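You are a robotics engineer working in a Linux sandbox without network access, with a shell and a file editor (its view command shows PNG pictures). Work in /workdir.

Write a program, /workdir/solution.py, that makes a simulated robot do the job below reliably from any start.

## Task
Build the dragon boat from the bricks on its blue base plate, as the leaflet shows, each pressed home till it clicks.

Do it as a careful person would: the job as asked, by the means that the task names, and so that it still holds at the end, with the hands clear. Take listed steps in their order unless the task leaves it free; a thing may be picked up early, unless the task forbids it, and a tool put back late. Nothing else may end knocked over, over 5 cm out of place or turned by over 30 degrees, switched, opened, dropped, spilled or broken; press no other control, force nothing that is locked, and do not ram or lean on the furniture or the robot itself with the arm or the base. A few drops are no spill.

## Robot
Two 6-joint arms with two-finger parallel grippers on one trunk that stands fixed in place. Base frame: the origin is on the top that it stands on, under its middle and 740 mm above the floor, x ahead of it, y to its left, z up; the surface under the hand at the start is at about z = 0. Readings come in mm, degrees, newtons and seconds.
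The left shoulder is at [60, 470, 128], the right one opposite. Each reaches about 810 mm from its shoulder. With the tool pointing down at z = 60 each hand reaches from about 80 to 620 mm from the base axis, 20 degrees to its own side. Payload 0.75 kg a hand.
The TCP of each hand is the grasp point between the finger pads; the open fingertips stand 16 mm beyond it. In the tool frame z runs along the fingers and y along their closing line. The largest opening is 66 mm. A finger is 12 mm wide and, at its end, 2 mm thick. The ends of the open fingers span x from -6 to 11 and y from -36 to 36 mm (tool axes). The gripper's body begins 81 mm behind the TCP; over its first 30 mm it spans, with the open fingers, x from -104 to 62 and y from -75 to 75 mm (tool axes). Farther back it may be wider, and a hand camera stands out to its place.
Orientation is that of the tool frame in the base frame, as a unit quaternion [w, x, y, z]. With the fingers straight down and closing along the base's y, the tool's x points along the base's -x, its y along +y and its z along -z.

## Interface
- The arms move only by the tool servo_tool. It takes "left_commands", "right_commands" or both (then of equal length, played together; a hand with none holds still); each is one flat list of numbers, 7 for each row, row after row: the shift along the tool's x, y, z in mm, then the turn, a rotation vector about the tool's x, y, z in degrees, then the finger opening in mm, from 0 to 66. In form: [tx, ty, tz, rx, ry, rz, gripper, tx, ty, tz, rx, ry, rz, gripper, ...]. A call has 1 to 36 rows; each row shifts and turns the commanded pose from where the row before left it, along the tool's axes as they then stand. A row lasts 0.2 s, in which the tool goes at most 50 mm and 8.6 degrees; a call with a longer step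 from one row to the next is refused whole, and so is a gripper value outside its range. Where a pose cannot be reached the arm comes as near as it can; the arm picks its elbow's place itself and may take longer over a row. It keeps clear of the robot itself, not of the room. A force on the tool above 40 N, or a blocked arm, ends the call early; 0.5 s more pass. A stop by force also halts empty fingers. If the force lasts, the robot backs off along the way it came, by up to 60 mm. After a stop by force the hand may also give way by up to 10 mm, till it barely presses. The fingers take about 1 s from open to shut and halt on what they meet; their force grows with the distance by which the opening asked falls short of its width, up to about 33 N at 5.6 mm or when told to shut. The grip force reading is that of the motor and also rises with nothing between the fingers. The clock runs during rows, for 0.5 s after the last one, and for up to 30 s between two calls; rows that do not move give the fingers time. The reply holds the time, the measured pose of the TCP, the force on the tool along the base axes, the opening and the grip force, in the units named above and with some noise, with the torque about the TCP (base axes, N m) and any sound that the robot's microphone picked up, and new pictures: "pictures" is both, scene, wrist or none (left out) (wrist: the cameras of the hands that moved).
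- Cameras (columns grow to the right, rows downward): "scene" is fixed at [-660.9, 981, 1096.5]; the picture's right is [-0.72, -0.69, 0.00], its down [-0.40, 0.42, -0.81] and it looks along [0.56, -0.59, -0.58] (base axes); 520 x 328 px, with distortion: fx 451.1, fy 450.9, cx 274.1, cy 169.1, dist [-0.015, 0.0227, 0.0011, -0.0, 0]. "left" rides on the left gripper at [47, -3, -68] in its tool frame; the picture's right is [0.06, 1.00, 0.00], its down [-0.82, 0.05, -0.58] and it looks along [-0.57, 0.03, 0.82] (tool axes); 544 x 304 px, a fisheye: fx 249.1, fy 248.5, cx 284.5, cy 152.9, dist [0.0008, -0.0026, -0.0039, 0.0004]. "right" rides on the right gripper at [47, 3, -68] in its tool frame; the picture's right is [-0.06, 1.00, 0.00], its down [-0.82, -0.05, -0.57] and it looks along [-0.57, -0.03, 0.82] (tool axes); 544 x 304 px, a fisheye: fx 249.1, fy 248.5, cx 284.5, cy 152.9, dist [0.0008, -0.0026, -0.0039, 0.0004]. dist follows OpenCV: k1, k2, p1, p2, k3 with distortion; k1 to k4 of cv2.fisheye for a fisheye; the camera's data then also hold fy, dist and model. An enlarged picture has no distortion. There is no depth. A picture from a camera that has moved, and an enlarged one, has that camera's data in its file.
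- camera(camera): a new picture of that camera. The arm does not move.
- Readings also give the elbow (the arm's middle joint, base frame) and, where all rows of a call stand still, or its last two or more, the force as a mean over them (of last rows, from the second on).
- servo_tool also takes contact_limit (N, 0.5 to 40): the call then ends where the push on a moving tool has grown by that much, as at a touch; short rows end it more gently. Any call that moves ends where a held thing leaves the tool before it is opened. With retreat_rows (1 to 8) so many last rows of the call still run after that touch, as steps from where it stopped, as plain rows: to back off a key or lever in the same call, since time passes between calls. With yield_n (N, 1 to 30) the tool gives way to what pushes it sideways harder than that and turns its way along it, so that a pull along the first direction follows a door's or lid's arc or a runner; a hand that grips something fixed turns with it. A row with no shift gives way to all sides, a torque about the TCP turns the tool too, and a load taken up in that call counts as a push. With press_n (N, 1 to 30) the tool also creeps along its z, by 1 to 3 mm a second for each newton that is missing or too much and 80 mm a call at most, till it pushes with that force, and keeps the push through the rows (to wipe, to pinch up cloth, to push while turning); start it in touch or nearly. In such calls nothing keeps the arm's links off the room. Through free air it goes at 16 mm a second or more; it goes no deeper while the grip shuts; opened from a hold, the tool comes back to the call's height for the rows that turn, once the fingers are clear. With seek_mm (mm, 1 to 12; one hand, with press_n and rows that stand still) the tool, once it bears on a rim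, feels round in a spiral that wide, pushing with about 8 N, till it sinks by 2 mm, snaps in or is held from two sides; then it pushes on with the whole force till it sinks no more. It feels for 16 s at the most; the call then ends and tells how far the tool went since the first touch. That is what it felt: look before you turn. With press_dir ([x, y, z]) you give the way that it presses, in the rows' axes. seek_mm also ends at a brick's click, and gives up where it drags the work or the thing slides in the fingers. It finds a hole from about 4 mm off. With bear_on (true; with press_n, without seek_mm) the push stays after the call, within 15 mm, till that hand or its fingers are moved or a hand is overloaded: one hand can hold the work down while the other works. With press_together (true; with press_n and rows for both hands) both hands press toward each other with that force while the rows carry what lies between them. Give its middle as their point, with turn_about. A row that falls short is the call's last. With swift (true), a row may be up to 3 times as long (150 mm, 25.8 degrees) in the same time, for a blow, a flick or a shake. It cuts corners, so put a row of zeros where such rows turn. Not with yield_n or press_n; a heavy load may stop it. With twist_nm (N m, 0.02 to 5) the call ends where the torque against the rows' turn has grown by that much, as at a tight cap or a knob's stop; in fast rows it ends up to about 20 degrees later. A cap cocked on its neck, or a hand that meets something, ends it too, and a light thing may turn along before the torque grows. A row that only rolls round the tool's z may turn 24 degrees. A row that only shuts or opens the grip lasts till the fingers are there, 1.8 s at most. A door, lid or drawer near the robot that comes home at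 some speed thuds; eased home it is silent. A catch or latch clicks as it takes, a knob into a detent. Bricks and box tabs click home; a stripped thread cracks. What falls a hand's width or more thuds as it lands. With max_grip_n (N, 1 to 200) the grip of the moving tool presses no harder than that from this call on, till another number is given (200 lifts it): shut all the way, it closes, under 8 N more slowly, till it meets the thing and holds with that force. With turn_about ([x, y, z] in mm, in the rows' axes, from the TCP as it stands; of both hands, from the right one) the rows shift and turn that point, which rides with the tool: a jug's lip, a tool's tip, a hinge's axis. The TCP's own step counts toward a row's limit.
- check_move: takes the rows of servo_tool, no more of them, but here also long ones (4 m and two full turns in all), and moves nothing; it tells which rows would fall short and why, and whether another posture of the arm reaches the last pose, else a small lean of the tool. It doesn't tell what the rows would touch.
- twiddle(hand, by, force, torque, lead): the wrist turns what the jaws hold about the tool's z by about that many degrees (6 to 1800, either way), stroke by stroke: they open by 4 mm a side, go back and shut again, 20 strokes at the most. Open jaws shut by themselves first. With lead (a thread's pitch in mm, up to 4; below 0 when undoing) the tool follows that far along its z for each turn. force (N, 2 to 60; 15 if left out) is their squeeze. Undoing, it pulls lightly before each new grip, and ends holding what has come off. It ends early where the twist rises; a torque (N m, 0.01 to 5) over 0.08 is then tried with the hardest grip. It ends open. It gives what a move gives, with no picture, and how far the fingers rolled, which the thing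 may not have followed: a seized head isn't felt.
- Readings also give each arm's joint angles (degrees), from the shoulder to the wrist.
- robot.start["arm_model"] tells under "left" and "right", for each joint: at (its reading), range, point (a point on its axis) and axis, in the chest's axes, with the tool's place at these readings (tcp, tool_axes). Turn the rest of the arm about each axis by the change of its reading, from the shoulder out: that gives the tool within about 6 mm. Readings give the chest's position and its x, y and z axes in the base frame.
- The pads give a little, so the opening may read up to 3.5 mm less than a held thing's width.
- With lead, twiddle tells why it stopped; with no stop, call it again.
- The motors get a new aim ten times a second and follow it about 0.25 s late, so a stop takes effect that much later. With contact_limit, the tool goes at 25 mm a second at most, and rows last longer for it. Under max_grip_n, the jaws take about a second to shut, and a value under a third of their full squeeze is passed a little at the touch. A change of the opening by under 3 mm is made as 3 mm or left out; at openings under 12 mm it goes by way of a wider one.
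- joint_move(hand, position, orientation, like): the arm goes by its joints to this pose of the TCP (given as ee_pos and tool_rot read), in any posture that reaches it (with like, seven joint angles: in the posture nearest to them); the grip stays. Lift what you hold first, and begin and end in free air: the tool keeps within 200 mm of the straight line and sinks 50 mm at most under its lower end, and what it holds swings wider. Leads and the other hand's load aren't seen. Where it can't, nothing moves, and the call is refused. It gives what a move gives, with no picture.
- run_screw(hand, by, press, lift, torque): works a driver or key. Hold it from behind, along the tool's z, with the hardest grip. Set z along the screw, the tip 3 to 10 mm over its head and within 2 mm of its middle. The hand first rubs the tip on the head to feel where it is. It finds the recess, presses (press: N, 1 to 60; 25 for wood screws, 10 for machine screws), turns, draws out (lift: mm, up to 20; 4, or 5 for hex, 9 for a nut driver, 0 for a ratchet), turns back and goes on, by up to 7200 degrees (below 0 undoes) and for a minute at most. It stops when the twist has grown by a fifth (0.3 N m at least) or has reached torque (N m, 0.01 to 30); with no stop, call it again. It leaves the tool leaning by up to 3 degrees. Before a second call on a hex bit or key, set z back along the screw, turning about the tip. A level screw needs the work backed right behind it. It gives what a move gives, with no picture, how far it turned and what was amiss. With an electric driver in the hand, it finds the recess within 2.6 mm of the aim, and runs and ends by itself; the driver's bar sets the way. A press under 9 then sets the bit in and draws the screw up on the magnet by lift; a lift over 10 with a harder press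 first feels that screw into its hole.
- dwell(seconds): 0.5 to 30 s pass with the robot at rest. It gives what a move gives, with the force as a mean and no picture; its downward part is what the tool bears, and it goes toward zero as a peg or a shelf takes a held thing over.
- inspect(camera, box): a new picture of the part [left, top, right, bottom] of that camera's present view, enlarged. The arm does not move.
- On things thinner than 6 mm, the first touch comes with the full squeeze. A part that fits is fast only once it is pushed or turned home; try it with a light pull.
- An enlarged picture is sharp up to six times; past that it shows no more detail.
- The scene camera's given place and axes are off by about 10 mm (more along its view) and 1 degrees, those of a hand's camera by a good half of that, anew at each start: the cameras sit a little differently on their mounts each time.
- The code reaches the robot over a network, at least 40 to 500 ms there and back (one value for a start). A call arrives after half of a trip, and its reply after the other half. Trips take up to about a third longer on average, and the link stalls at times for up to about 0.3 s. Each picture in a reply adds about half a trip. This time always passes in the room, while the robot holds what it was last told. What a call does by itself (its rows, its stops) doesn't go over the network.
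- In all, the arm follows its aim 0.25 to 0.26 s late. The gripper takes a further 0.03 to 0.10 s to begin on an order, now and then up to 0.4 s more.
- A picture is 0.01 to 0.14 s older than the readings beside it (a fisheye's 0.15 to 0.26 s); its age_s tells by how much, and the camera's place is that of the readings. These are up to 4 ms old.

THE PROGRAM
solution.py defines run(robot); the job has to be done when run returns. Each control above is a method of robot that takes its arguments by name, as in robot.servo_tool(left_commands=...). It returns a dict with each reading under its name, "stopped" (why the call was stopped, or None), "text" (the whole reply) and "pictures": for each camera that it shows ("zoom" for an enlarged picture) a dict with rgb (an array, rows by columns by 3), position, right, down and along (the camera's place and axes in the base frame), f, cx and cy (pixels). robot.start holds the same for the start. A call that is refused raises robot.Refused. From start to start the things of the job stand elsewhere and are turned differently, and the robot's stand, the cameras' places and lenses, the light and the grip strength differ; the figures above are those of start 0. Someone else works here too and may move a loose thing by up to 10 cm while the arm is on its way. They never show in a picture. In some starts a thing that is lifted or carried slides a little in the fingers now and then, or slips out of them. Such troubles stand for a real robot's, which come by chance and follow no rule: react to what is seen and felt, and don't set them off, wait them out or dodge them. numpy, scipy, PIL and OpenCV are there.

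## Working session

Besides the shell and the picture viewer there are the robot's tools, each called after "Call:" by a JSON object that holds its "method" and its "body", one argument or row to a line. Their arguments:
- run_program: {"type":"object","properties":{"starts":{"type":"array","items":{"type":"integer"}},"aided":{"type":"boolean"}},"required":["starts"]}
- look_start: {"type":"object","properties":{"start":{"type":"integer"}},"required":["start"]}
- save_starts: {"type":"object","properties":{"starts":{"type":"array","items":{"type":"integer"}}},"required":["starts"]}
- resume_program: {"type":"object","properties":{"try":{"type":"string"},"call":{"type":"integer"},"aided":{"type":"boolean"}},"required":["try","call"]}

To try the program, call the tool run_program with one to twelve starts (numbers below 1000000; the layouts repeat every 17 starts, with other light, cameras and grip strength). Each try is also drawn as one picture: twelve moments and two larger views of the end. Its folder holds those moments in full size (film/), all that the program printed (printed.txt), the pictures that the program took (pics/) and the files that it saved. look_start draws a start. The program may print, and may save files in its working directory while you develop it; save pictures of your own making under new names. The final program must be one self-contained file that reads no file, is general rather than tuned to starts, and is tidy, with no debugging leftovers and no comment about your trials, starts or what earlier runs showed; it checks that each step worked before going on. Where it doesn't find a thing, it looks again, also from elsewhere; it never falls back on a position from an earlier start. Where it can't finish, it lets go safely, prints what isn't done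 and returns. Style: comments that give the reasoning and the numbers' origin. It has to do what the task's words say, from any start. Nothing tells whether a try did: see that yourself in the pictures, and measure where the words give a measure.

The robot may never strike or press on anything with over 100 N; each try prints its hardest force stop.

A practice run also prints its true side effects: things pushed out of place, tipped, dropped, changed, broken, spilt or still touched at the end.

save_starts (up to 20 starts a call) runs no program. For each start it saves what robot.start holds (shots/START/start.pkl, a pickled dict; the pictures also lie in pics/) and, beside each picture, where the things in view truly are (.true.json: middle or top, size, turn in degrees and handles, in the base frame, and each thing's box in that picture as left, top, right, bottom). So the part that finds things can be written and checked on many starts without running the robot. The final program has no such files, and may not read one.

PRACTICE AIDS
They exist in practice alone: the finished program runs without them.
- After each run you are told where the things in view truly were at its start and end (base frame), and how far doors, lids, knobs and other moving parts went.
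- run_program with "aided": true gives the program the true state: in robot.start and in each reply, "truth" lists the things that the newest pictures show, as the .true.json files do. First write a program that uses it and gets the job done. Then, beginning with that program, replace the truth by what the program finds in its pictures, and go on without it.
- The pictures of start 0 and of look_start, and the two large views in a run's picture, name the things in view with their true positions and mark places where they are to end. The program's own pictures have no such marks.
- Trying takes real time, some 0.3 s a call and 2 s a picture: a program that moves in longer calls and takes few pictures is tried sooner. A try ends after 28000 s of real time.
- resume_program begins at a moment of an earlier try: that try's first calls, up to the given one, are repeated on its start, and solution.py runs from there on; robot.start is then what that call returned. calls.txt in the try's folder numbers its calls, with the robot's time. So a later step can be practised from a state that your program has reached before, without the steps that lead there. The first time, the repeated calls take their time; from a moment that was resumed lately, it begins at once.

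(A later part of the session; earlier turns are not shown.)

Call:
{"method": "run_program", "body": {
  "starts": [153001,163425,173848,184270,194692,205114,215537,225963,236370,246794,257223,267645],
  "aided": false
}}

```text
start 153001: the program ran to its end; ended at 2064 s after 966 calls; force stops 0; side effects: none; picture: runs/033_start153001/film.png
truly, at the start (base frame, mm): blue base plate middle [157.0, 25.0, 14.0], turned 103.0 degrees; red two-by-four brick middle [288.0, 222.0, 21.0], turned 110.0 degrees; red two-by-two brick middle [394.0, -89.0, 21.0], turned -158.0 degrees; red two-by-four brick middle [190.0, 346.0, 21.0], turned -156.0 degrees; yellow two-by-four brick middle [317.0, -162.0, 21.0], turned -87.0 degrees; yellow two-by-four brick middle [371.0, 76.0, 21.0], turned -91.0 degrees; yellow two-by-four brick middle [209.0, -153.0, 21.0], turned -96.0 degrees; brown two-by-six building plate middle [150.0, -214.0, 11.0], turned -80.0 degrees; brown two-by-six building plate middle [451.0, -30.0, 14.0], turned 87.0 degrees; white two-by-two brick middle [147.0, 205.0, 17.0], turned -143.0 degrees; white two-by-two brick middle [348.0, 209.0, 21.0], turned -50.0 degrees; green two-by-two brick middle [434.0, 181.0, 21.0], turned 99.0 degrees; green two-by-two brick middle [307.0, 322.0, 21.0], turned 5.0 degrees; beige round brick middle [371.0, 151.0, 21.0], turned 91.0 degrees; beige round brick middle [442.0, 79.0, 21.0], turned -155.0 degrees; green two-by-two sloped brick middle [356.0, 320.0, 21.0], turned -83.0 degrees
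truly, at the end (base frame, mm): blue base plate middle [203.0, -2.0, 14.0], turned 90.0 degrees; red two-by-four brick middle [203.0, 46.0, 27.0], turned -90.0 degrees; red two-by-two brick middle [203.0, -2.0, 27.0], turned 90.0 degrees; red two-by-four brick middle [203.0, -50.0, 27.0], turned -90.0 degrees; yellow two-by-four brick middle [203.0, -66.0, 46.0], turned 90.0 degrees; yellow two-by-four brick middle [203.0, 62.0, 46.0], turned 90.0 degrees; yellow two-by-four brick middle [203.0, -2.0, 46.0], turned 90.0 degrees; brown two-by-six building plate middle [203.0, 30.0, 59.0], turned 180.0 degrees; brown two-by-six building plate middle [203.0, -18.0, 59.0], turned 0.0 degrees; white two-by-two brick middle [203.0, -18.0, 72.0], turned -90.0 degrees; white two-by-two brick middle [203.0, 30.0, 72.0], turned 90.0 degrees; green two-by-two brick middle [202.0, -82.0, 85.0], turned -90.0 degrees; green two-by-two brick middle [203.0, 78.0, 66.0], turned 90.0 degrees; beige round brick middle [203.0, 30.0, 91.0], turned -90.0 degrees; beige round brick middle [203.0, -18.0, 91.0], turned 0.0 degrees; green two-by-two sloped brick middle [203.0, 78.0, 85.0], turned -90.0 degrees
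Trying again: the orange 1x2 brick is not where it was seen.
The dragon boat is built.

start 163425: the program ran to its end; ended at 2143 s after 939 calls; force stops 0; side effects: none; picture: runs/033_start163425/film.png
truly, at the start (base frame, mm): blue base plate middle [154.0, -22.0, 13.0], turned -101.0 degrees; red two-by-four brick middle [314.0, 146.0, 21.0], turned 89.0 degrees; red two-by-two brick middle [312.0, -89.0, 21.0], turned -134.0 degrees; red two-by-four brick middle [227.0, 141.0, 21.0], turned -12.0 degrees; yellow two-by-four brick middle [315.0, -271.0, 21.0], turned 87.0 degrees; yellow two-by-four brick middle [448.0, -193.0, 21.0], turned 104.0 degrees; yellow two-by-four brick middle [303.0, -350.0, 21.0], turned -149.0 degrees; brown two-by-six building plate middle [187.0, -349.0, 14.0], turned 11.0 degrees; brown two-by-six building plate middle [374.0, -139.0, 14.0], turned 90.0 degrees; white two-by-two brick middle [345.0, 303.0, 21.0], turned 155.0 degrees; white two-by-two brick middle [392.0, -58.0, 21.0], turned 95.0 degrees; green two-by-two brick middle [354.0, 51.0, 21.0], turned -88.0 degrees; green two-by-two brick middle [222.0, 237.0, 21.0], turned -51.0 degrees; beige round brick middle [305.0, -163.0, 21.0], turned 154.0 degrees; beige round brick middle [452.0, -122.0, 21.0], turned -87.0 degrees; green two-by-two sloped brick middle [430.0, 209.0, 21.0], turned 27.0 degrees
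truly, at the end (base frame, mm): blue base plate middle [196.0, -4.0, 14.0], turned -89.0 degrees; red two-by-four brick middle [196.0, 44.0, 27.0], turned -89.0 degrees; red two-by-two brick middle [196.0, -4.0, 27.0], turned -90.0 degrees; red two-by-four brick middle [196.0, -52.0, 27.0], turned 91.0 degrees; yellow two-by-four brick middle [196.0, -4.0, 46.0], turned -89.0 degrees; yellow two-by-four brick middle [197.0, -68.0, 46.0], turned -90.0 degrees; yellow two-by-four brick middle [195.0, 60.0, 46.0], turned -89.0 degrees; brown two-by-six building plate middle [196.0, -20.0, 59.0], turned -179.0 degrees; brown two-by-six building plate middle [196.0, 28.0, 59.0], turned 1.0 degrees; white two-by-two brick middle [196.0, 28.0, 72.0], turned -89.0 degrees; white two-by-two brick middle [196.0, -20.0, 72.0], turned -89.0 degrees; green two-by-two brick middle [197.0, -84.0, 85.0], turned 91.0 degrees; green two-by-two brick middle [195.0, 76.0, 66.0], turned 91.0 degrees; beige round brick middle [196.0, 28.0, 91.0], turned -179.0 degrees; beige round brick middle [196.0, -20.0, 91.0], turned 91.0 degrees; green two-by-two sloped brick middle [195.0, 76.0, 85.0], turned -90.0 degrees
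Trying again: the brown 2x6 plate is not where it was seen.
The dragon boat is built.

start 173848: the program ran to its end; ended at 2124 s after 923 calls; force stops 0; side effects: none; picture: runs/033_start173848/film.png
truly, at the start (base frame, mm): blue base plate middle [194.0, 34.0, 14.0], turned 87.0 degrees; red two-by-four brick middle [314.0, 196.0, 21.0], turned 88.0 degrees; red two-by-two brick middle [311.0, -151.0, 21.0], turned 92.0 degrees; red two-by-four brick middle [257.0, 195.0, 21.0], turned -88.0 degrees; yellow two-by-four brick middle [423.0, -194.0, 21.0], turned 148.0 degrees; yellow two-by-four brick middle [436.0, -18.0, 21.0], turned -61.0 degrees; yellow two-by-four brick middle [295.0, -288.0, 21.0], turned -80.0 degrees; brown two-by-six building plate middle [170.0, -153.0, 14.0], turned 51.0 degrees; brown two-by-six building plate middle [374.0, -89.0, 14.0], turned 90.0 degrees; white two-by-two brick middle [327.0, 367.0, 21.0], turned -16.0 degrees; white two-by-two brick middle [374.0, 212.0, 21.0], turned 89.0 degrees; green two-by-two brick middle [426.0, 62.0, 21.0], turned 138.0 degrees; green two-by-two brick middle [214.0, 324.0, 21.0], turned -137.0 degrees; beige round brick middle [371.0, 151.0, 21.0], turned 91.0 degrees; beige round brick middle [450.0, 171.0, 21.0], turned 92.0 degrees; green two-by-two sloped brick middle [431.0, 226.0, 21.0], turned -163.0 degrees
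truly, at the end (base frame, mm): blue base plate middle [204.0, 19.0, 14.0], turned 89.0 degrees; red two-by-four brick middle [204.0, -29.0, 27.0], turned -91.0 degrees; red two-by-two brick middle [204.0, 19.0, 27.0], turned -91.0 degrees; red two-by-four brick middle [205.0, 67.0, 27.0], turned 89.0 degrees; yellow two-by-four brick middle [204.0, -45.0, 46.0], turned -91.0 degrees; yellow two-by-four brick middle [205.0, 83.0, 46.0], turned 89.0 degrees; yellow two-by-four brick middle [204.0, 19.0, 46.0], turned 89.0 degrees; brown two-by-six building plate middle [205.0, 51.0, 59.0], turned 179.0 degrees; brown two-by-six building plate middle [204.0, 3.0, 59.0], turned -1.0 degrees; white two-by-two brick middle [205.0, 51.0, 72.0], turned 89.0 degrees; white two-by-two brick middle [204.0, 3.0, 72.0], turned -1.0 degrees; green two-by-two brick middle [203.0, -61.0, 85.0], turned 179.0 degrees; green two-by-two brick middle [205.0, 99.0, 66.0], turned -1.0 degrees; beige round brick middle [205.0, 51.0, 91.0], turned -90.0 degrees; beige round brick middle [204.0, 3.0, 91.0], turned -91.0 degrees; green two-by-two sloped brick middle [205.0, 99.0, 85.0], turned -91.0 degrees
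Trying again: stopped in row 16 (right hand): the held thing left the tool; the commanded pose is now the measured one.
The dragon boat is built.

start 184270: the program ran to its end; ended at 2061 s after 1037 calls; force stops 0; side effects: none; picture: runs/033_start184270/film.png
truly, at the start (base frame, mm): blue base plate middle [221.0, -2.0, 14.0], turned 90.0 degrees; red two-by-four brick middle [314.0, 196.0, 21.0], turned 88.0 degrees; red two-by-two brick middle [310.0, -222.0, 21.0], turned 41.0 degrees; red two-by-four brick middle [157.0, 183.0, 20.0], turned 174.0 degrees; yellow two-by-four brick middle [386.0, -182.0, 21.0], turned 35.0 degrees; yellow two-by-four brick middle [347.0, 47.0, 21.0], turned -13.0 degrees; yellow two-by-four brick middle [317.0, -303.0, 21.0], turned 129.0 degrees; brown two-by-six building plate middle [179.0, -205.0, 14.0], turned 126.0 degrees; brown two-by-six building plate middle [374.0, -89.0, 14.0], turned 90.0 degrees; white two-by-two brick middle [248.0, 206.0, 21.0], turned 30.0 degrees; white two-by-two brick middle [441.0, 185.0, 21.0], turned 72.0 degrees; green two-by-two brick middle [459.0, 132.0, 21.0], turned 78.0 degrees; green two-by-two brick middle [197.0, 240.0, 21.0], turned 2.0 degrees; beige round brick middle [371.0, 151.0, 21.0], turned 91.0 degrees; beige round brick middle [442.0, -9.0, 21.0], turned 92.0 degrees; green two-by-two sloped brick middle [374.0, 347.0, 21.0], turned -138.0 degrees
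truly, at the end (base frame, mm): blue base plate middle [218.0, -5.0, 14.0], turned 91.0 degrees; red two-by-four brick middle [218.0, 43.0, 27.0], turned -89.0 degrees; red two-by-two brick middle [218.0, -5.0, 27.0], turned -89.0 degrees; red two-by-four brick middle [219.0, -53.0, 27.0], turned -89.0 degrees; yellow two-by-four brick middle [218.0, -5.0, 46.0], turned -89.0 degrees; yellow two-by-four brick middle [217.0, 59.0, 46.0], turned 91.0 degrees; yellow two-by-four brick middle [219.0, -69.0, 46.0], turned -89.0 degrees; brown two-by-six building plate middle [218.0, 27.0, 59.0], turned 1.0 degrees; brown two-by-six building plate middle [218.0, -21.0, 59.0], turned 1.0 degrees; white two-by-two brick middle [218.0, 27.0, 72.0], turned -179.0 degrees; white two-by-two brick middle [218.0, -21.0, 72.0], turned 91.0 degrees; green two-by-two brick middle [219.0, -85.0, 85.0], turned 91.0 degrees; green two-by-two brick middle [217.0, 75.0, 66.0], turned -179.0 degrees; beige round brick middle [218.0, 27.0, 91.0], turned -89.0 degrees; beige round brick middle [218.0, -21.0, 91.0], turned -89.0 degrees; green two-by-two sloped brick middle [217.0, 75.0, 85.0], turned -89.0 degrees
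The dragon boat is built.

start 194692: the program ran to its end; ended at 1842 s after 865 calls; force stops 0; side effects: none; picture: runs/033_start194692/film.png
truly, at the start (base frame, mm): blue base plate middle [186.0, 27.0, 14.0], turned 117.0 degrees; red two-by-four brick middle [371.0, 151.0, 21.0], turned 92.0 degrees; red two-by-two brick middle [338.0, -150.0, 21.0], turned -79.0 degrees; red two-by-four brick middle [222.0, 185.0, 21.0], turned 7.0 degrees; yellow two-by-four brick middle [428.0, -155.0, 21.0], turned 173.0 degrees; yellow two-by-four brick middle [433.0, -54.0, 21.0], turned 144.0 degrees; yellow two-by-four brick middle [406.0, -227.0, 21.0], turned -11.0 degrees; brown two-by-six building plate middle [190.0, -140.0, 14.0], turned -15.0 degrees; brown two-by-six building plate middle [367.0, -71.0, 14.0], turned 90.0 degrees; white two-by-two brick middle [179.0, 354.0, 21.0], turned -168.0 degrees; white two-by-two brick middle [361.0, 74.0, 21.0], turned -170.0 degrees; green two-by-two brick middle [318.0, -21.0, 21.0], turned 4.0 degrees; green two-by-two brick middle [240.0, 317.0, 21.0], turned 170.0 degrees; beige round brick middle [440.0, 135.0, 21.0], turned -55.0 degrees; beige round brick middle [366.0, 21.0, 21.0], turned 91.0 degrees; green two-by-two sloped brick middle [326.0, 347.0, 21.0], turned -160.0 degrees
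truly, at the end (base frame, mm): blue base plate middle [196.0, 4.0, 14.0], turned 90.0 degrees; red two-by-four brick middle [195.0, -44.0, 27.0], turned -90.0 degrees; red two-by-two brick middle [196.0, 4.0, 27.0], turned 0.0 degrees; red two-by-four brick middle [196.0, 52.0, 27.0], turned 90.0 degrees; yellow two-by-four brick middle [195.0, -60.0, 46.0], turned -90.0 degrees; yellow two-by-four brick middle [196.0, 68.0, 46.0], turned -90.0 degrees; yellow two-by-four brick middle [196.0, 4.0, 46.0], turned 90.0 degrees; brown two-by-six building plate middle [196.0, -12.0, 59.0], turned 180.0 degrees; brown two-by-six building plate middle [196.0, 36.0, 59.0], turned 180.0 degrees; white two-by-two brick middle [196.0, -12.0, 72.0], turned 180.0 degrees; white two-by-two brick middle [196.0, 36.0, 72.0], turned 0.0 degrees; green two-by-two brick middle [195.0, -76.0, 66.0], turned 180.0 degrees; green two-by-two brick middle [196.0, 84.0, 66.0], turned -90.0 degrees; beige round brick middle [196.0, 36.0, 91.0], turned 90.0 degrees; beige round brick middle [196.0, -12.0, 91.0], turned -90.0 degrees; green two-by-two sloped brick middle [196.0, 84.0, 85.0], turned -90.0 degrees
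The dragon boat is built.

start 205114: the program ran to its end; ended at 1884 s after 861 calls; force stops 0; side effects: none; picture: runs/033_start205114/film.png
truly, at the start (base frame, mm): blue base plate middle [161.0, -12.0, 14.0], turned -66.0 degrees; red two-by-four brick middle [314.0, 196.0, 21.0], turned 88.0 degrees; red two-by-two brick middle [298.0, -9.0, 21.0], turned 120.0 degrees; red two-by-four brick middle [298.0, 282.0, 21.0], turned -51.0 degrees; yellow two-by-four brick middle [377.0, -220.0, 21.0], turned -87.0 degrees; yellow two-by-four brick middle [371.0, 76.0, 21.0], turned -91.0 degrees; yellow two-by-four brick middle [274.0, -242.0, 21.0], turned 177.0 degrees; brown two-by-six building plate middle [149.0, -208.0, 13.0], turned 173.0 degrees; brown two-by-six building plate middle [374.0, -89.0, 14.0], turned 90.0 degrees; white two-by-two brick middle [347.0, 369.0, 21.0], turned -162.0 degrees; white two-by-two brick middle [364.0, 167.0, 21.0], turned 107.0 degrees; green two-by-two brick middle [445.0, -84.0, 21.0], turned -143.0 degrees; green two-by-two brick middle [149.0, 240.0, 17.0], turned 132.0 degrees; beige round brick middle [442.0, 40.0, 21.0], turned -98.0 degrees; beige round brick middle [287.0, 46.0, 21.0], turned -165.0 degrees; green two-by-two sloped brick middle [170.0, 299.0, 21.0], turned -11.0 degrees
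truly, at the end (base frame, mm): blue base plate middle [198.0, -2.0, 14.0], turned -90.0 degrees; red two-by-four brick middle [198.0, -50.0, 27.0], turned -90.0 degrees; red two-by-two brick middle [198.0, -2.0, 27.0], turned -180.0 degrees; red two-by-four brick middle [198.0, 46.0, 27.0], turned 90.0 degrees; yellow two-by-four brick middle [198.0, -66.0, 46.0], turned 90.0 degrees; yellow two-by-four brick middle [198.0, 62.0, 46.0], turned 90.0 degrees; yellow two-by-four brick middle [198.0, -2.0, 46.0], turned -90.0 degrees; brown two-by-six building plate middle [198.0, -18.0, 59.0], turned -180.0 degrees; brown two-by-six building plate middle [198.0, 30.0, 59.0], turned 0.0 degrees; white two-by-two brick middle [198.0, 30.0, 72.0], turned 90.0 degrees; white two-by-two brick middle [198.0, -18.0, 72.0], turned -90.0 degrees; green two-by-two brick middle [198.0, -82.0, 66.0], turned 180.0 degrees; green two-by-two brick middle [198.0, -82.0, 85.0], turned -90.0 degrees; beige round brick middle [198.0, -18.0, 91.0], turned 90.0 degrees; beige round brick middle [198.0, 30.0, 91.0], turned 90.0 degrees; green two-by-two sloped brick middle [198.0, 78.0, 85.0], turned -90.0 degrees
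The dragon boat is built.

start 215537: the program ran to its end; ended at 2019 s after 985 calls; force stops 0; side effects: none; picture: runs/033_start215537/film.png
truly, at the start (base frame, mm): blue base plate middle [159.0, 148.0, 14.0], turned 172.0 degrees; red two-by-four brick middle [314.0, 96.0, 21.0], turned 89.0 degrees; red two-by-two brick middle [455.0, -239.0, 21.0], turned 23.0 degrees; red two-by-four brick middle [316.0, 257.0, 21.0], turned 177.0 degrees; yellow two-by-four brick middle [365.0, -313.0, 21.0], turned -143.0 degrees; yellow two-by-four brick middle [385.0, -37.0, 21.0], turned -35.0 degrees; yellow two-by-four brick middle [328.0, -421.0, 21.0], turned 13.0 degrees; brown two-by-six building plate middle [200.0, -80.0, 14.0], turned -83.0 degrees; brown two-by-six building plate middle [426.0, -115.0, 14.0], turned 8.0 degrees; white two-by-two brick middle [393.0, 247.0, 21.0], turned -118.0 degrees; white two-by-two brick middle [363.0, 72.0, 21.0], turned 81.0 degrees; green two-by-two brick middle [312.0, -71.0, 21.0], turned 95.0 degrees; green two-by-two brick middle [207.0, 246.0, 21.0], turned -116.0 degrees; beige round brick middle [454.0, -35.0, 21.0], turned -11.0 degrees; beige round brick middle [440.0, 79.0, 21.0], turned 148.0 degrees; green two-by-two sloped brick middle [441.0, 147.0, 21.0], turned -169.0 degrees
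truly, at the end (base frame, mm): blue base plate middle [203.0, 1.0, 14.0], turned 90.0 degrees; red two-by-four brick middle [203.0, -47.0, 27.0], turned -90.0 degrees; red two-by-two brick middle [203.0, 1.0, 27.0], turned 180.0 degrees; red two-by-four brick middle [203.0, 49.0, 27.0], turned -90.0 degrees; yellow two-by-four brick middle [203.0, -63.0, 46.0], turned 90.0 degrees; yellow two-by-four brick middle [204.0, 64.0, 46.0], turned 90.0 degrees; yellow two-by-four brick middle [203.0, 1.0, 46.0], turned -90.0 degrees; brown two-by-six building plate middle [203.0, -16.0, 59.0], turned 0.0 degrees; brown two-by-six building plate middle [203.0, 33.0, 59.0], turned 180.0 degrees; white two-by-two brick middle [203.0, 33.0, 72.0], turned 0.0 degrees; white two-by-two brick middle [203.0, -16.0, 72.0], turned 180.0 degrees; green two-by-two brick middle [203.0, -79.0, 85.0], turned -90.0 degrees; green two-by-two brick middle [204.0, 81.0, 66.0], turned 0.0 degrees; beige round brick middle [203.0, -16.0, 91.0], turned 180.0 degrees; beige round brick middle [203.0, 33.0, 91.0], turned -90.0 degrees; green two-by-two sloped brick middle [204.0, 80.0, 85.0], turned -90.0 degrees
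The dragon boat is built.

start 225963: the program ran to its end; ended at 2584 s after 1131 calls; force stops 0; side effects: none; picture: runs/033_start225963/film.png
truly, at the start (base frame, mm): blue base plate middle [159.0, -115.0, 14.0], turned -98.0 degrees; red two-by-four brick middle [340.0, 128.0, 21.0], turned -173.0 degrees; red two-by-two brick middle [422.0, -27.0, 21.0], turned -73.0 degrees; red two-by-four brick middle [222.0, 116.0, 21.0], turned 62.0 degrees; yellow two-by-four brick middle [371.0, 26.0, 21.0], turned -91.0 degrees; yellow two-by-four brick middle [378.0, -326.0, 21.0], turned -173.0 degrees; brown two-by-six building plate middle [172.0, -309.0, 14.0], turned 34.0 degrees; brown two-by-six building plate middle [374.0, -139.0, 14.0], turned 90.0 degrees; white two-by-two brick middle [223.0, 308.0, 21.0], turned -48.0 degrees; white two-by-two brick middle [410.0, 158.0, 21.0], turned 119.0 degrees; green two-by-two brick middle [316.0, -5.0, 21.0], turned 91.0 degrees; green two-by-two brick middle [151.0, 213.0, 18.0], turned 120.0 degrees; beige round brick middle [319.0, -70.0, 21.0], turned 38.0 degrees; beige round brick middle [427.0, 93.0, 21.0], turned 23.0 degrees; green two-by-two sloped brick middle [152.0, 136.0, 18.0], turned 118.0 degrees; green two-by-two brick middle [437.0, -84.0, 21.0], turned 91.0 degrees
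truly, at the end (base frame, mm): blue base plate middle [208.0, -40.0, 14.0], turned -90.0 degrees; red two-by-four brick middle [208.0, -88.0, 27.0], turned 90.0 degrees; red two-by-two brick middle [208.0, -40.0, 27.0], turned -180.0 degrees; red two-by-four brick middle [208.0, 8.0, 27.0], turned 90.0 degrees; yellow two-by-four brick middle [208.0, -104.0, 46.0], turned 90.0 degrees; yellow two-by-four brick middle [208.0, 24.0, 46.0], turned -90.0 degrees; yellow two-by-four brick middle [208.0, -40.0, 46.0], turned 90.0 degrees; brown two-by-six building plate middle [208.0, -56.0, 59.0], turned 0.0 degrees; brown two-by-six building plate middle [208.0, -8.0, 59.0], turned 0.0 degrees; white two-by-two brick middle [208.0, -8.0, 72.0], turned -90.0 degrees; white two-by-two brick middle [208.0, -56.0, 72.0], turned -90.0 degrees; green two-by-two brick middle [207.0, 40.0, 66.0], turned 90.0 degrees; green two-by-two brick middle [208.0, -120.0, 85.0], turned -180.0 degrees; beige round brick middle [208.0, -8.0, 91.0], turned -90.0 degrees; beige round brick middle [208.0, -56.0, 91.0], turned -180.0 degrees; green two-by-two sloped brick middle [207.0, 40.0, 85.0], turned -90.0 degrees
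Trying again: the brown 2x6 plate is not where it was seen.
The dragon boat is built.

start 236370: the program ran to its end; ended at 1746 s after 843 calls; force stops 0; side effects: none; picture: runs/033_start236370/film.png
truly, at the start (base frame, mm): blue base plate middle [221.0, -2.0, 14.0], turned 90.0 degrees; red two-by-four brick middle [314.0, 196.0, 21.0], turned 88.0 degrees; red two-by-two brick middle [455.0, -130.0, 21.0], turned 70.0 degrees; red two-by-four brick middle [349.0, 338.0, 21.0], turned -10.0 degrees; yellow two-by-four brick middle [315.0, -221.0, 21.0], turned 87.0 degrees; yellow two-by-four brick middle [383.0, -115.0, 21.0], turned -80.0 degrees; yellow two-by-four brick middle [266.0, -308.0, 21.0], turned 2.0 degrees; brown two-by-six building plate middle [169.0, -202.0, 14.0], turned 43.0 degrees; brown two-by-six building plate middle [424.0, -45.0, 14.0], turned 180.0 degrees; white two-by-two brick middle [355.0, 267.0, 21.0], turned -89.0 degrees; white two-by-two brick middle [460.0, 12.0, 21.0], turned -165.0 degrees; green two-by-two brick middle [424.0, 75.0, 21.0], turned 103.0 degrees; green two-by-two brick middle [170.0, 218.0, 21.0], turned -164.0 degrees; beige round brick middle [371.0, 151.0, 21.0], turned 91.0 degrees; beige round brick middle [423.0, 145.0, 21.0], turned -33.0 degrees; green two-by-two sloped brick middle [165.0, 279.0, 21.0], turned 67.0 degrees
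truly, at the end (base frame, mm): blue base plate middle [221.0, -3.0, 14.0], turned 90.0 degrees; red two-by-four brick middle [222.0, -51.0, 27.0], turned -90.0 degrees; red two-by-two brick middle [221.0, -3.0, 27.0], turned -90.0 degrees; red two-by-four brick middle [221.0, 45.0, 27.0], turned 90.0 degrees; yellow two-by-four brick middle [222.0, -67.0, 46.0], turned 90.0 degrees; yellow two-by-four brick middle [221.0, 61.0, 46.0], turned 90.0 degrees; yellow two-by-four brick middle [221.0, -3.0, 46.0], turned 90.0 degrees; brown two-by-six building plate middle [221.0, 29.0, 59.0], turned -180.0 degrees; brown two-by-six building plate middle [221.0, -19.0, 59.0], turned 0.0 degrees; white two-by-two brick middle [221.0, 29.0, 72.0], turned 0.0 degrees; white two-by-two brick middle [221.0, -19.0, 72.0], turned 0.0 degrees; green two-by-two brick middle [221.0, -83.0, 85.0], turned 90.0 degrees; green two-by-two brick middle [221.0, 77.0, 66.0], turned 0.0 degrees; beige round brick middle [221.0, -19.0, 91.0], turned -90.0 degrees; beige round brick middle [221.0, 29.0, 91.0], turned 90.0 degrees; green two-by-two sloped brick middle [221.0, 77.0, 85.0], turned -90.0 degrees
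The dragon boat is built.

start 246794: the program ran to its end; ended at 1809 s after 912 calls; force stops 0; side effects: none; picture: runs/033_start246794/film.png
truly, at the start (base frame, mm): blue base plate middle [211.0, 8.0, 14.0], turned 89.0 degrees; red two-by-four brick middle [297.0, 224.0, 21.0], turned -162.0 degrees; red two-by-two brick middle [298.0, -118.0, 21.0], turned 60.0 degrees; red two-by-four brick middle [203.0, 184.0, 21.0], turned -90.0 degrees; yellow two-by-four brick middle [299.0, -214.0, 21.0], turned 85.0 degrees; yellow two-by-four brick middle [309.0, -58.0, 21.0], turned 163.0 degrees; yellow two-by-four brick middle [362.0, -263.0, 21.0], turned -88.0 degrees; brown two-by-six building plate middle [193.0, -204.0, 14.0], turned -25.0 degrees; brown two-by-six building plate middle [426.0, -89.0, 14.0], turned 52.0 degrees; white two-by-two brick middle [268.0, 324.0, 21.0], turned 62.0 degrees; white two-by-two brick middle [421.0, 136.0, 21.0], turned -177.0 degrees; green two-by-two brick middle [342.0, 34.0, 21.0], turned -87.0 degrees; green two-by-two brick middle [357.0, 285.0, 21.0], turned -15.0 degrees; beige round brick middle [445.0, 195.0, 21.0], turned -133.0 degrees; beige round brick middle [418.0, -1.0, 21.0], turned -74.0 degrees; green two-by-two sloped brick middle [447.0, 315.0, 21.0], turned -100.0 degrees
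truly, at the end (base frame, mm): blue base plate middle [211.0, 4.0, 14.0], turned 89.0 degrees; red two-by-four brick middle [210.0, -44.0, 27.0], turned 89.0 degrees; red two-by-two brick middle [211.0, 4.0, 27.0], turned 89.0 degrees; red two-by-four brick middle [212.0, 52.0, 27.0], turned 89.0 degrees; yellow two-by-four brick middle [211.0, 4.0, 46.0], turned -91.0 degrees; yellow two-by-four brick middle [212.0, 68.0, 46.0], turned 89.0 degrees; yellow two-by-four brick middle [210.0, -60.0, 46.0], turned 89.0 degrees; brown two-by-six building plate middle [212.0, 36.0, 59.0], turned 179.0 degrees; brown two-by-six building plate middle [211.0, -12.0, 59.0], turned -1.0 degrees; white two-by-two brick middle [212.0, 36.0, 72.0], turned 179.0 degrees; white two-by-two brick middle [211.0, -12.0, 72.0], turned 179.0 degrees; green two-by-two brick middle [210.0, -76.0, 85.0], turned 179.0 degrees; green two-by-two brick middle [212.0, 84.0, 66.0], turned 89.0 degrees; beige round brick middle [212.0, 36.0, 91.0], turned 89.0 degrees; beige round brick middle [211.0, -12.0, 91.0], turned 89.0 degrees; green two-by-two sloped brick middle [212.0, 84.0, 85.0], turned -91.0 degrees
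Trying again: the yellow 2x4 brick is not where it was seen.
The dragon boat is built.

start 257223: the program ran to its end; ended at 280 s after 117 calls; force stops 0; side effects: none; picture: runs/033_start257223/film.png
truly, at the start (base frame, mm): blue base plate middle [221.0, -2.0, 14.0], turned 90.0 degrees; red two-by-four brick middle [437.0, 216.0, 21.0], turned -59.0 degrees; red two-by-two brick middle [426.0, -200.0, 21.0], turned 178.0 degrees; red two-by-four brick middle [149.0, 181.0, 18.0], turned 126.0 degrees; yellow two-by-four brick middle [303.0, -165.0, 21.0], turned -170.0 degrees; yellow two-by-four brick middle [442.0, 128.0, 21.0], turned -104.0 degrees; yellow two-by-four brick middle [245.0, -295.0, 21.0], turned 175.0 degrees; brown two-by-six building plate middle [351.0, -286.0, 14.0], turned -5.0 degrees; brown two-by-six building plate middle [374.0, -89.0, 14.0], turned 90.0 degrees; white two-by-two brick middle [426.0, 289.0, 21.0], turned -125.0 degrees; white two-by-two brick middle [382.0, 93.0, 21.0], turned 63.0 degrees; green two-by-two brick middle [309.0, -4.0, 21.0], turned -22.0 degrees; green two-by-two brick middle [260.0, 167.0, 21.0], turned -22.0 degrees; beige round brick middle [371.0, 151.0, 21.0], turned 91.0 degrees; beige round brick middle [460.0, -108.0, 21.0], turned -92.0 degrees; green two-by-two sloped brick middle [194.0, 267.0, 21.0], turned -79.0 degrees
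truly, at the end (base frame, mm): blue base plate middle [221.0, -2.0, 14.0], turned 90.0 degrees; red two-by-four brick middle [437.0, 216.0, 21.0], turned -59.0 degrees; red two-by-two brick middle [426.0, -200.0, 21.0], turned 178.0 degrees; red two-by-four brick middle [149.0, 181.0, 18.0], turned 126.0 degrees; yellow two-by-four brick middle [303.0, -165.0, 21.0], turned -170.0 degrees; yellow two-by-four brick middle [442.0, 128.0, 21.0], turned -104.0 degrees; yellow two-by-four brick middle [245.0, -295.0, 21.0], turned 175.0 degrees; brown two-by-six building plate middle [351.0, -286.0, 14.0], turned -5.0 degrees; brown two-by-six building plate middle [374.0, -89.0, 14.0], turned 90.0 degrees; white two-by-two brick middle [426.0, 289.0, 21.0], turned -125.0 degrees; white two-by-two brick middle [382.0, 93.0, 21.0], turned 63.0 degrees; green two-by-two brick middle [309.0, -4.0, 21.0], turned -22.0 degrees; green two-by-two brick middle [260.0, 167.0, 21.0], turned -22.0 degrees; beige round brick middle [371.0, 151.0, 21.0], turned 91.0 degrees; beige round brick middle [460.0, -108.0, 21.0], turned -92.0 degrees; green two-by-two sloped brick middle [194.0, 267.0, 21.0], turned -79.0 degrees
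Trying again: min() iterable argument is empty.
Trying again: min() iterable argument is empty.
Trying again: min() iterable argument is empty.
Trying again: min() iterable argument is empty.
Trying again: min() iterable argument is empty.
Trying again: min() iterable argument is empty.
Trying again: min() iterable argument is empty.
Trying again: min() iterable argument is empty.
Trying again: min() iterable argument is empty.
Trying again: min() iterable argument is empty.
Trying again: min() iterable argument is empty.
Trying again: min() iterable argument is empty.
Trying again: min() iterable argument is empty.
Trying again: min() iterable argument is empty.
Trying again: min() iterable argument is empty.
Trying again: min() iterable argument is empty.
Trying again: min() iterable argument is empty.
Trying again: min() iterable argument is empty.
Trying again: min() iterable argument is empty.
Trying again: min() iterable argument is empty.
Trying again: min() iterable argument is empty.
Trying again: min() iterable argument is empty.
Trying again: min() iterable argument is empty.
Not finished: too many tries have come to nothing.
Still to be put on: red 2x4 brick, red 2x2 brick, red 2x4 brick, yellow 2x4 brick, yellow 2x4 brick, yellow 2x4 brick, brown 2x6 plate, brown 2x6 plate, green 2x2 brick, white 2x2 brick, white 2x2 brick, green 2x2 brick, green 2x2 slope, beige round brick, beige round brick, green 2x2 brick, orange 1x2 brick, red 2x3 brick, green 2x3 slope, orange 1x2 brick.

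start 267645: the program ran to its end; ended at 1776 s after 884 calls; force stops 0; side effects: none; picture: runs/033_start267645/film.png
truly, at the start (base frame, mm): blue base plate middle [221.0, -2.0, 14.0], turned 90.0 degrees; red two-by-four brick middle [445.0, 46.0, 21.0], turned -129.0 degrees; red two-by-two brick middle [311.0, -151.0, 21.0], turned 92.0 degrees; red two-by-four brick middle [145.0, 203.0, 17.0], turned -82.0 degrees; yellow two-by-four brick middle [315.0, -221.0, 21.0], turned 87.0 degrees; yellow two-by-four brick middle [297.0, 164.0, 21.0], turned 128.0 degrees; yellow two-by-four brick middle [244.0, -309.0, 21.0], turned -166.0 degrees; brown two-by-six building plate middle [162.0, -186.0, 14.0], turned 159.0 degrees; brown two-by-six building plate middle [374.0, -89.0, 14.0], turned 90.0 degrees; white two-by-two brick middle [444.0, 275.0, 21.0], turned -157.0 degrees; white two-by-two brick middle [374.0, 212.0, 21.0], turned 89.0 degrees; green two-by-two brick middle [426.0, 155.0, 21.0], turned -157.0 degrees; green two-by-two brick middle [367.0, 347.0, 21.0], turned -11.0 degrees; beige round brick middle [441.0, -49.0, 21.0], turned -98.0 degrees; beige round brick middle [417.0, -178.0, 21.0], turned 52.0 degrees; green two-by-two sloped brick middle [222.0, 252.0, 21.0], turned -77.0 degrees
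truly, at the end (base frame, mm): blue base plate middle [220.0, -7.0, 14.0], turned 90.0 degrees; red two-by-four brick middle [220.0, -55.0, 27.0], turned 90.0 degrees; red two-by-two brick middle [220.0, -7.0, 27.0], turned -90.0 degrees; red two-by-four brick middle [221.0, 41.0, 27.0], turned 90.0 degrees; yellow two-by-four brick middle [220.0, -71.0, 46.0], turned 90.0 degrees; yellow two-by-four brick middle [221.0, 57.0, 46.0], turned -90.0 degrees; yellow two-by-four brick middle [220.0, -7.0, 46.0], turned 90.0 degrees; brown two-by-six building plate middle [221.0, 25.0, 59.0], turned 0.0 degrees; brown two-by-six building plate middle [220.0, -23.0, 59.0], turned 0.0 degrees; white two-by-two brick middle [220.0, -23.0, 72.0], turned 0.0 degrees; white two-by-two brick middle [221.0, 25.0, 72.0], turned 0.0 degrees; green two-by-two brick middle [220.0, -87.0, 85.0], turned 180.0 degrees; green two-by-two brick middle [221.0, 73.0, 66.0], turned 90.0 degrees; beige round brick middle [220.0, -22.0, 91.0], turned -90.0 degrees; beige round brick middle [221.0, 25.0, 91.0], turned -90.0 degrees; green two-by-two sloped brick middle [221.0, 73.0, 85.0], turned -90.0 degrees
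Trying again: the white 2x2 brick is not where it was seen.
The dragon boat is built.
```

```bash
cd /workdir; ls runs/033_start257223 runs/033_start257223/pics | head -120; cat dev/pics.py; cat dev/lib.py; cat dev/src/30_vision.py
```

```text
runs/033_start257223:
calls.txt
film
film.png
pics
printed.txt
solution.py

runs/033_start257223/pics:
000_left.json
000_left.png
000_right.json
000_right.png
000_scene.json
000_scene.png
007_zoom.json
007_zoom.png
008_zoom.json
008_zoom.png
013_zoom.json
013_zoom.png
014_zoom.json
014_zoom.png
020_zoom.json
020_zoom.png
023_zoom.json
023_zoom.png
027_zoom.json
027_zoom.png
031_zoom.json
031_zoom.png
035_zoom.json
035_zoom.png
038_zoom.json
038_zoom.png
040_zoom.json
040_zoom.png
043_zoom.json
043_zoom.png
048_zoom.json
048_zoom.png
052_zoom.json
052_zoom.png
059_zoom.json
059_zoom.png
062_zoom.json
062_zoom.png
066_zoom.json
066_zoom.png
069_zoom.json
069_zoom.png
071_zoom.json
071_zoom.png
074_zoom.json
074_zoom.png
076_zoom.json
076_zoom.png
080_zoom.json
080_zoom.png
084_zoom.json
084_zoom.png
087_zoom.json
087_zoom.png
090_zoom.json
090_zoom.png
093_zoom.json
093_zoom.png
095_zoom.json
095_zoom.png
098_zoom.json
098_zoom.png
101_zoom.json
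101_zoom.png
106_zoom.json
106_zoom.png
108_zoom.json
108_zoom.png
110_zoom.json
110_zoom.png
113_zoom.json
113_zoom.png
116_zoom.json
116_zoom.png
118_zoom.json
118_zoom.png
123_zoom.json
123_zoom.png
124_zoom.json
124_zoom.png
125_zoom.json
125_zoom.png
126_zoom.json
126_zoom.png
127_zoom.json
127_zoom.png
129_zoom.json
129_zoom.png
130_zoom.json
130_zoom.png
131_zoom.json
131_zoom.png
132_zoom.json
132_zoom.png
133_zoom.json
133_zoom.png
134_zoom.json
134_zoom.png
135_zoom.json
135_zoom.png
136_zoom.json
136_zoom.png
137_zoom.json
137_zoom.png
138_zoom.json
138_zoom.png
139_zoom.json
139_zoom.png
140_zoom.json
140_zoom.png
141_zoom.json
# pics.py runfolder cols size n n ... : the program's own pictures, numbered
import sys,cv2
sys.path.insert(0,'/workdir/dev')
from mont import mont
ims=[]
for n in sys.argv[4:]:
    im=cv2.imread('/workdir/runs/%s/pics/%03d_zoom.png'%(sys.argv[1],int(n))); cv2.putText(im,n,(8,34),0,1.2,(255,0,255),2); ims.append(im)
mont(ims,int(sys.argv[2]),int(sys.argv[3]))
import glob,pickle,sys,time,json
exec(''.join(open(f).read() for f in sorted(glob.glob('/workdir/dev/src/[1-8]*.py'))))
sys.path.insert(0,'/workdir/dev')
from mont import mont
np.set_printoptions(precision=2,suppress=True,linewidth=200)
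def draw(pic,items,scale=1,crop=None,gamma=0.8):
    im=np.clip((pic.rgb[...,::-1]/255.)**gamma*255,0,255).astype(np.uint8)
    im=cv2.resize(im,None,fx=scale,fy=scale,interpolation=cv2.INTER_CUBIC); allp=[]
    for it in items:
        sh,T=it[:2]; idx=visible_edges(pic,sh,T); uv=(pic.project(apply(T,sh.points[idx]))+0.5)*scale-0.5; allp.append(uv)
        for u in uv: cv2.circle(im,tuple((u*16).astype(int)),10,(255,0,255) if getattr(sh,'colour','')not in('red','blue') else (0,255,255),-1,cv2.LINE_AA,4)
    if crop:
        uv=np.vstack(allp); a=np.maximum(uv.min(0)-crop,0).astype(int); b=(uv.max(0)+crop).astype(int); im=im[a[1]:b[1],a[0]:b[0]]
    return im
KN={k.name:k for k in KINDS+(BASE,)}
def load(run,n):
    """Picture n of a run, with its record and a Scene as it then was."""
    if run not in METAS: METAS[run]=pickle.load(open('/workdir/runs/%s/meta.pkl'%run,'rb'))
    n=min((k for k in METAS[run] if k>=n),default=max(METAS[run])); m=METAS[run][n]; e=m['eye']
    p=Picture(dict(rgb=cv2.imread('/workdir/runs/%s/p%04d.jpg'%(run,n))[...,::-1].copy(),f=m['f'],cx=m['c'][0],cy=m['c'][1],right=e[:3,0],down=e[:3,1],along=e[:3,2],position=e[:3,3]))
    for side in (1,-1): p.cover(apply(inverse(m['mount']),np.vstack([finger_corners(m['opening'],side,b) for b in (0,60)])))
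    sc=Scene(); sc.plate=m['plate']; sc.mat=m['mat']; sc.loose=[Part(KN[k],T) for k,T in m['loose']]
    for _ in range(m["built"]): q=Part(sc.todo[0][0],np.eye(4)); sc.loose.append(q); sc.add_built(q)
    return p,m,sc
METAS={}
def show(run,n,scale=1):
    p,m,sc=load(run,n); E=inverse(p.eye)
    items=[(q.kind,E@q.T) for q in sc.loose]+([(sc.boat,E@sc.plate)] if sc.plate is not None else [])
    if m['load'] and m['load'][0] in KN: items.append((KN[m['load'][0]],inverse(m['mount'])@m['load'][1]))
    im=draw(p,items,scale); cv2.putText(im,'%s %d'%(run,n),(5,20),0,0.6,(0,0,255),2); return im


# ---------------------------------------------------------------- pictures

def camera_pose(shot):
    u, _, vt = np.linalg.svd(np.stack([shot['right'], shot['down'], shot['along']], 1))
    return pose(u @ vt, shot['position'])


class Picture:
    """An enlarged (pinhole) picture. `eye` is the camera's pose in the base frame."""

    def __init__(self, shot):
        self.rgb, self.f = shot['rgb'], shot['f']
        self.centre = np.array([shot['cx'], shot['cy']])
        self.eye = camera_pose(shot)
        # Channel 3 is the brightness. Edges are weighed against these levels, so that they are as
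        # strong in the hand's shadow as in full light; the added floor keeps dark grain down.
        rgb = cv2.GaussianBlur(self.rgb.astype(np.float32), (0, 0), 0.6)
        self.levels = np.dstack([rgb + 40, rgb.sum(2) + 60])
        self.free = np.zeros(self.rgb.shape[:2], np.uint8)
        self.free[3:-3, 3:-3] = 1

    def project(self, points):
        """Pixels of points given in the camera's frame."""
        return points[..., :2] / np.maximum(points[..., 2:], 1e-3) * self.f + self.centre

    def pixels(self, points):
        """Pixels of points given in the base frame."""
        return self.project(apply(inverse(self.eye), points))

    def on_level(self, pixels, height):
        """Where the pixels' rays meet a level plane; very flat rays are cut short."""
        rays = unit(np.c_[(np.asarray(pixels) - self.centre) / self.f, np.ones(len(pixels))] @ self.eye[:3, :3].T)
        return self.eye[:3, 3] + rays * (height - self.eye[2, 3]) / np.minimum(rays[:, 2:], -0.5)

    def cover(self, points):
        """Marks what a convex thing (points in the camera's frame) covers as not free."""
        hull = cv2.convexHull(np.clip(self.project(points), -9000, 9000).astype(np.int32))
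        self.free = cv2.fillConvexPoly(self.free.copy(), hull, 0)
        cv2.polylines(self.free, [hull], True, 0, 7)

    def shows(self, points):
        return (self.sample(self.free, self.project(points), cv2.INTER_NEAREST) > 0) & (points[..., 2] > 10)

    @staticmethod
    def sample(image, pixels, how=cv2.INTER_LINEAR):
        shape, pixels = pixels.shape[:-1], pixels.reshape(-1, 2).astype(np.float32)
        count, width = len(pixels), 1024     # cv2.remap limits each side of its maps
        pixels = np.vstack([pixels, np.zeros((width - count % width, 2), np.float32)]).reshape(-1, width, 2)
        values = cv2.remap(image, pixels, None, how, borderMode=cv2.BORDER_REPLICATE).reshape(-1, *image.shape[2:])
        return values[:count].reshape(*shape, *image.shape[2:])


def visible_edges(picture, shape, T):
    """Indices of the edge points that show when the shape is at T in the camera's frame."""
    eye = inverse(T)[:3, 3]
    index = np.flatnonzero(picture.shows(apply(T, shape.points)))
    rays = unit(eye - shape.points[index])
    a, b = shape.face_a[index], shape.face_b[index]
    facing_a, facing_b = (a * rays).sum(1), (b * rays).sum(1)
    rim = shape.bright[index].any(1)
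    blunt = ((a * b).sum(1) > 0.95) & (np.minimum(facing_a, facing_b) > 0)
    index = index[np.where(rim, facing_a > 0.3, (np.maximum(facing_a, facing_b) > 0.1) & ~blunt)]
    return index[~shape.hides(shape.points[index], eye)]


def find_edges(picture, shape, T, index, reach):
    """Looks across each edge point, `reach` mm either way, for the edge in the picture.

    Returns the points in the camera's frame, the edges' normals in the picture, how far
    along them the edge was found (pixels) and how strong it is (0 to 1).
    """
    points = apply(T, shape.points[index])
    pixels = picture.project(points)

    def pixel_step(directions):
        return picture.project(points + 0.1 * directions[index] @ T[:3, :3].T) - pixels

    along = unit(pixel_step(shape.along))
    across = along[:, ::-1] * [1, -1]
    side = np.sign((pixel_step(shape.bright) * across).sum(1)) * shape.bright[index].any(1)
    span = max(1.5, reach * picture.f / np.median(points[:, 2]))
    steps = np.arange(-int(2 * span) - 3, int(2 * span) + 4) / 2
    line = pixels[:, None] + steps[:, None] * across[:, None]
    profile = sum(picture.sample(picture.levels, line + k * along[:, None]) for k in (-1, 0, 1)) / 3
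    slope = (profile[:, 4:] - profile[:, :-4]) / 2 / profile.mean(1, keepdims=True)
    steps = steps[2:-2]
    strength = np.where(side[:, None] != 0, slope[..., 3] * side[:, None], norm(slope[..., :3]) / 1.7)
    left, middle, right = strength[:, :-2], strength[:, 1:-1], strength[:, 2:]
    # Of several edges in reach, a strong and near one wins.
    merit = np.where((middle >= left) & (middle > right) & (middle > 0), middle, 0)
    merit = merit / (merit + 0.03) * np.exp(-0.7 * (steps[1:-1] / span) ** 2)
    rows, best = np.arange(len(index)), merit.argmax(1)
    l, m, r = left[rows, best], middle[rows, best], right[rows, best]
    offset = steps[1:-1][best] + np.clip(0.25 * (r - l) / (2 * m - l - r + 1e-9), -0.25, 0.25)
    return points, across, offset, np.where(merit[rows, best] > 0, m ** 2 / (m ** 2 + 0.012 ** 2), 0)


def fit(picture, shape, T, spread, reaches=(2.5, 1.5, 1.0, 0.7, 0.5)):
    """Moves the shape from T (camera's frame) until its edges lie on those of the picture.

    `spread` says how far it may be from T, in mm and degrees along its own axes. Returns the
    pose and its quality: the share of its visible edge points that found an edge. That is
    0.7 to 0.9 for a right pose and under 0.45 for a wrong one. The limits on it lie
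    between these, the higher the less else speaks for the pose.
    """
    prior, stiffness = T, np.diag(1 / np.asarray(spread, float) ** 2)
    index = visible_edges(picture, shape, T)
    for number, reach in enumerate(reaches):
        if number == 2:
            index = visible_edges(picture, shape, T)
        if len(index) < 12:
            return T, 0.0
        points, across, offset, strength = find_edges(picture, shape, T, index, reach)
        # Rows: how far (mm, across the line of sight) each edge moves with the six-vector.
        pull = np.c_[across, -(across * points[:, :2]).sum(1) / points[:, 2]] @ T[:3, :3]
        rows = np.c_[pull, np.radians(np.cross(shape.points[index], pull))]
        gap = offset * points[:, 2] / picture.f
        step, off_prior = np.zeros(6), six(inverse(prior) @ T)
        for width in (reach, reach / 2, reach / 3, reach / 3):
            # Neighbouring points err together, so each counts as good to 0.3 mm only.
            weight = strength / (1 + ((gap - rows @ step) / width) ** 2) ** 2 / 0.3 ** 2
            step = np.linalg.solve(rows.T @ (rows * weight[:, None]) + stiffness,
                                   rows.T @ (weight * gap) - stiffness @ off_prior)
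        T = T @ nudge(step)
    near = np.abs(gap - rows @ step) < np.maximum(0.3, 0.7 * points[:, 2] / picture.f)
    return T, float(np.mean(strength * near))
```

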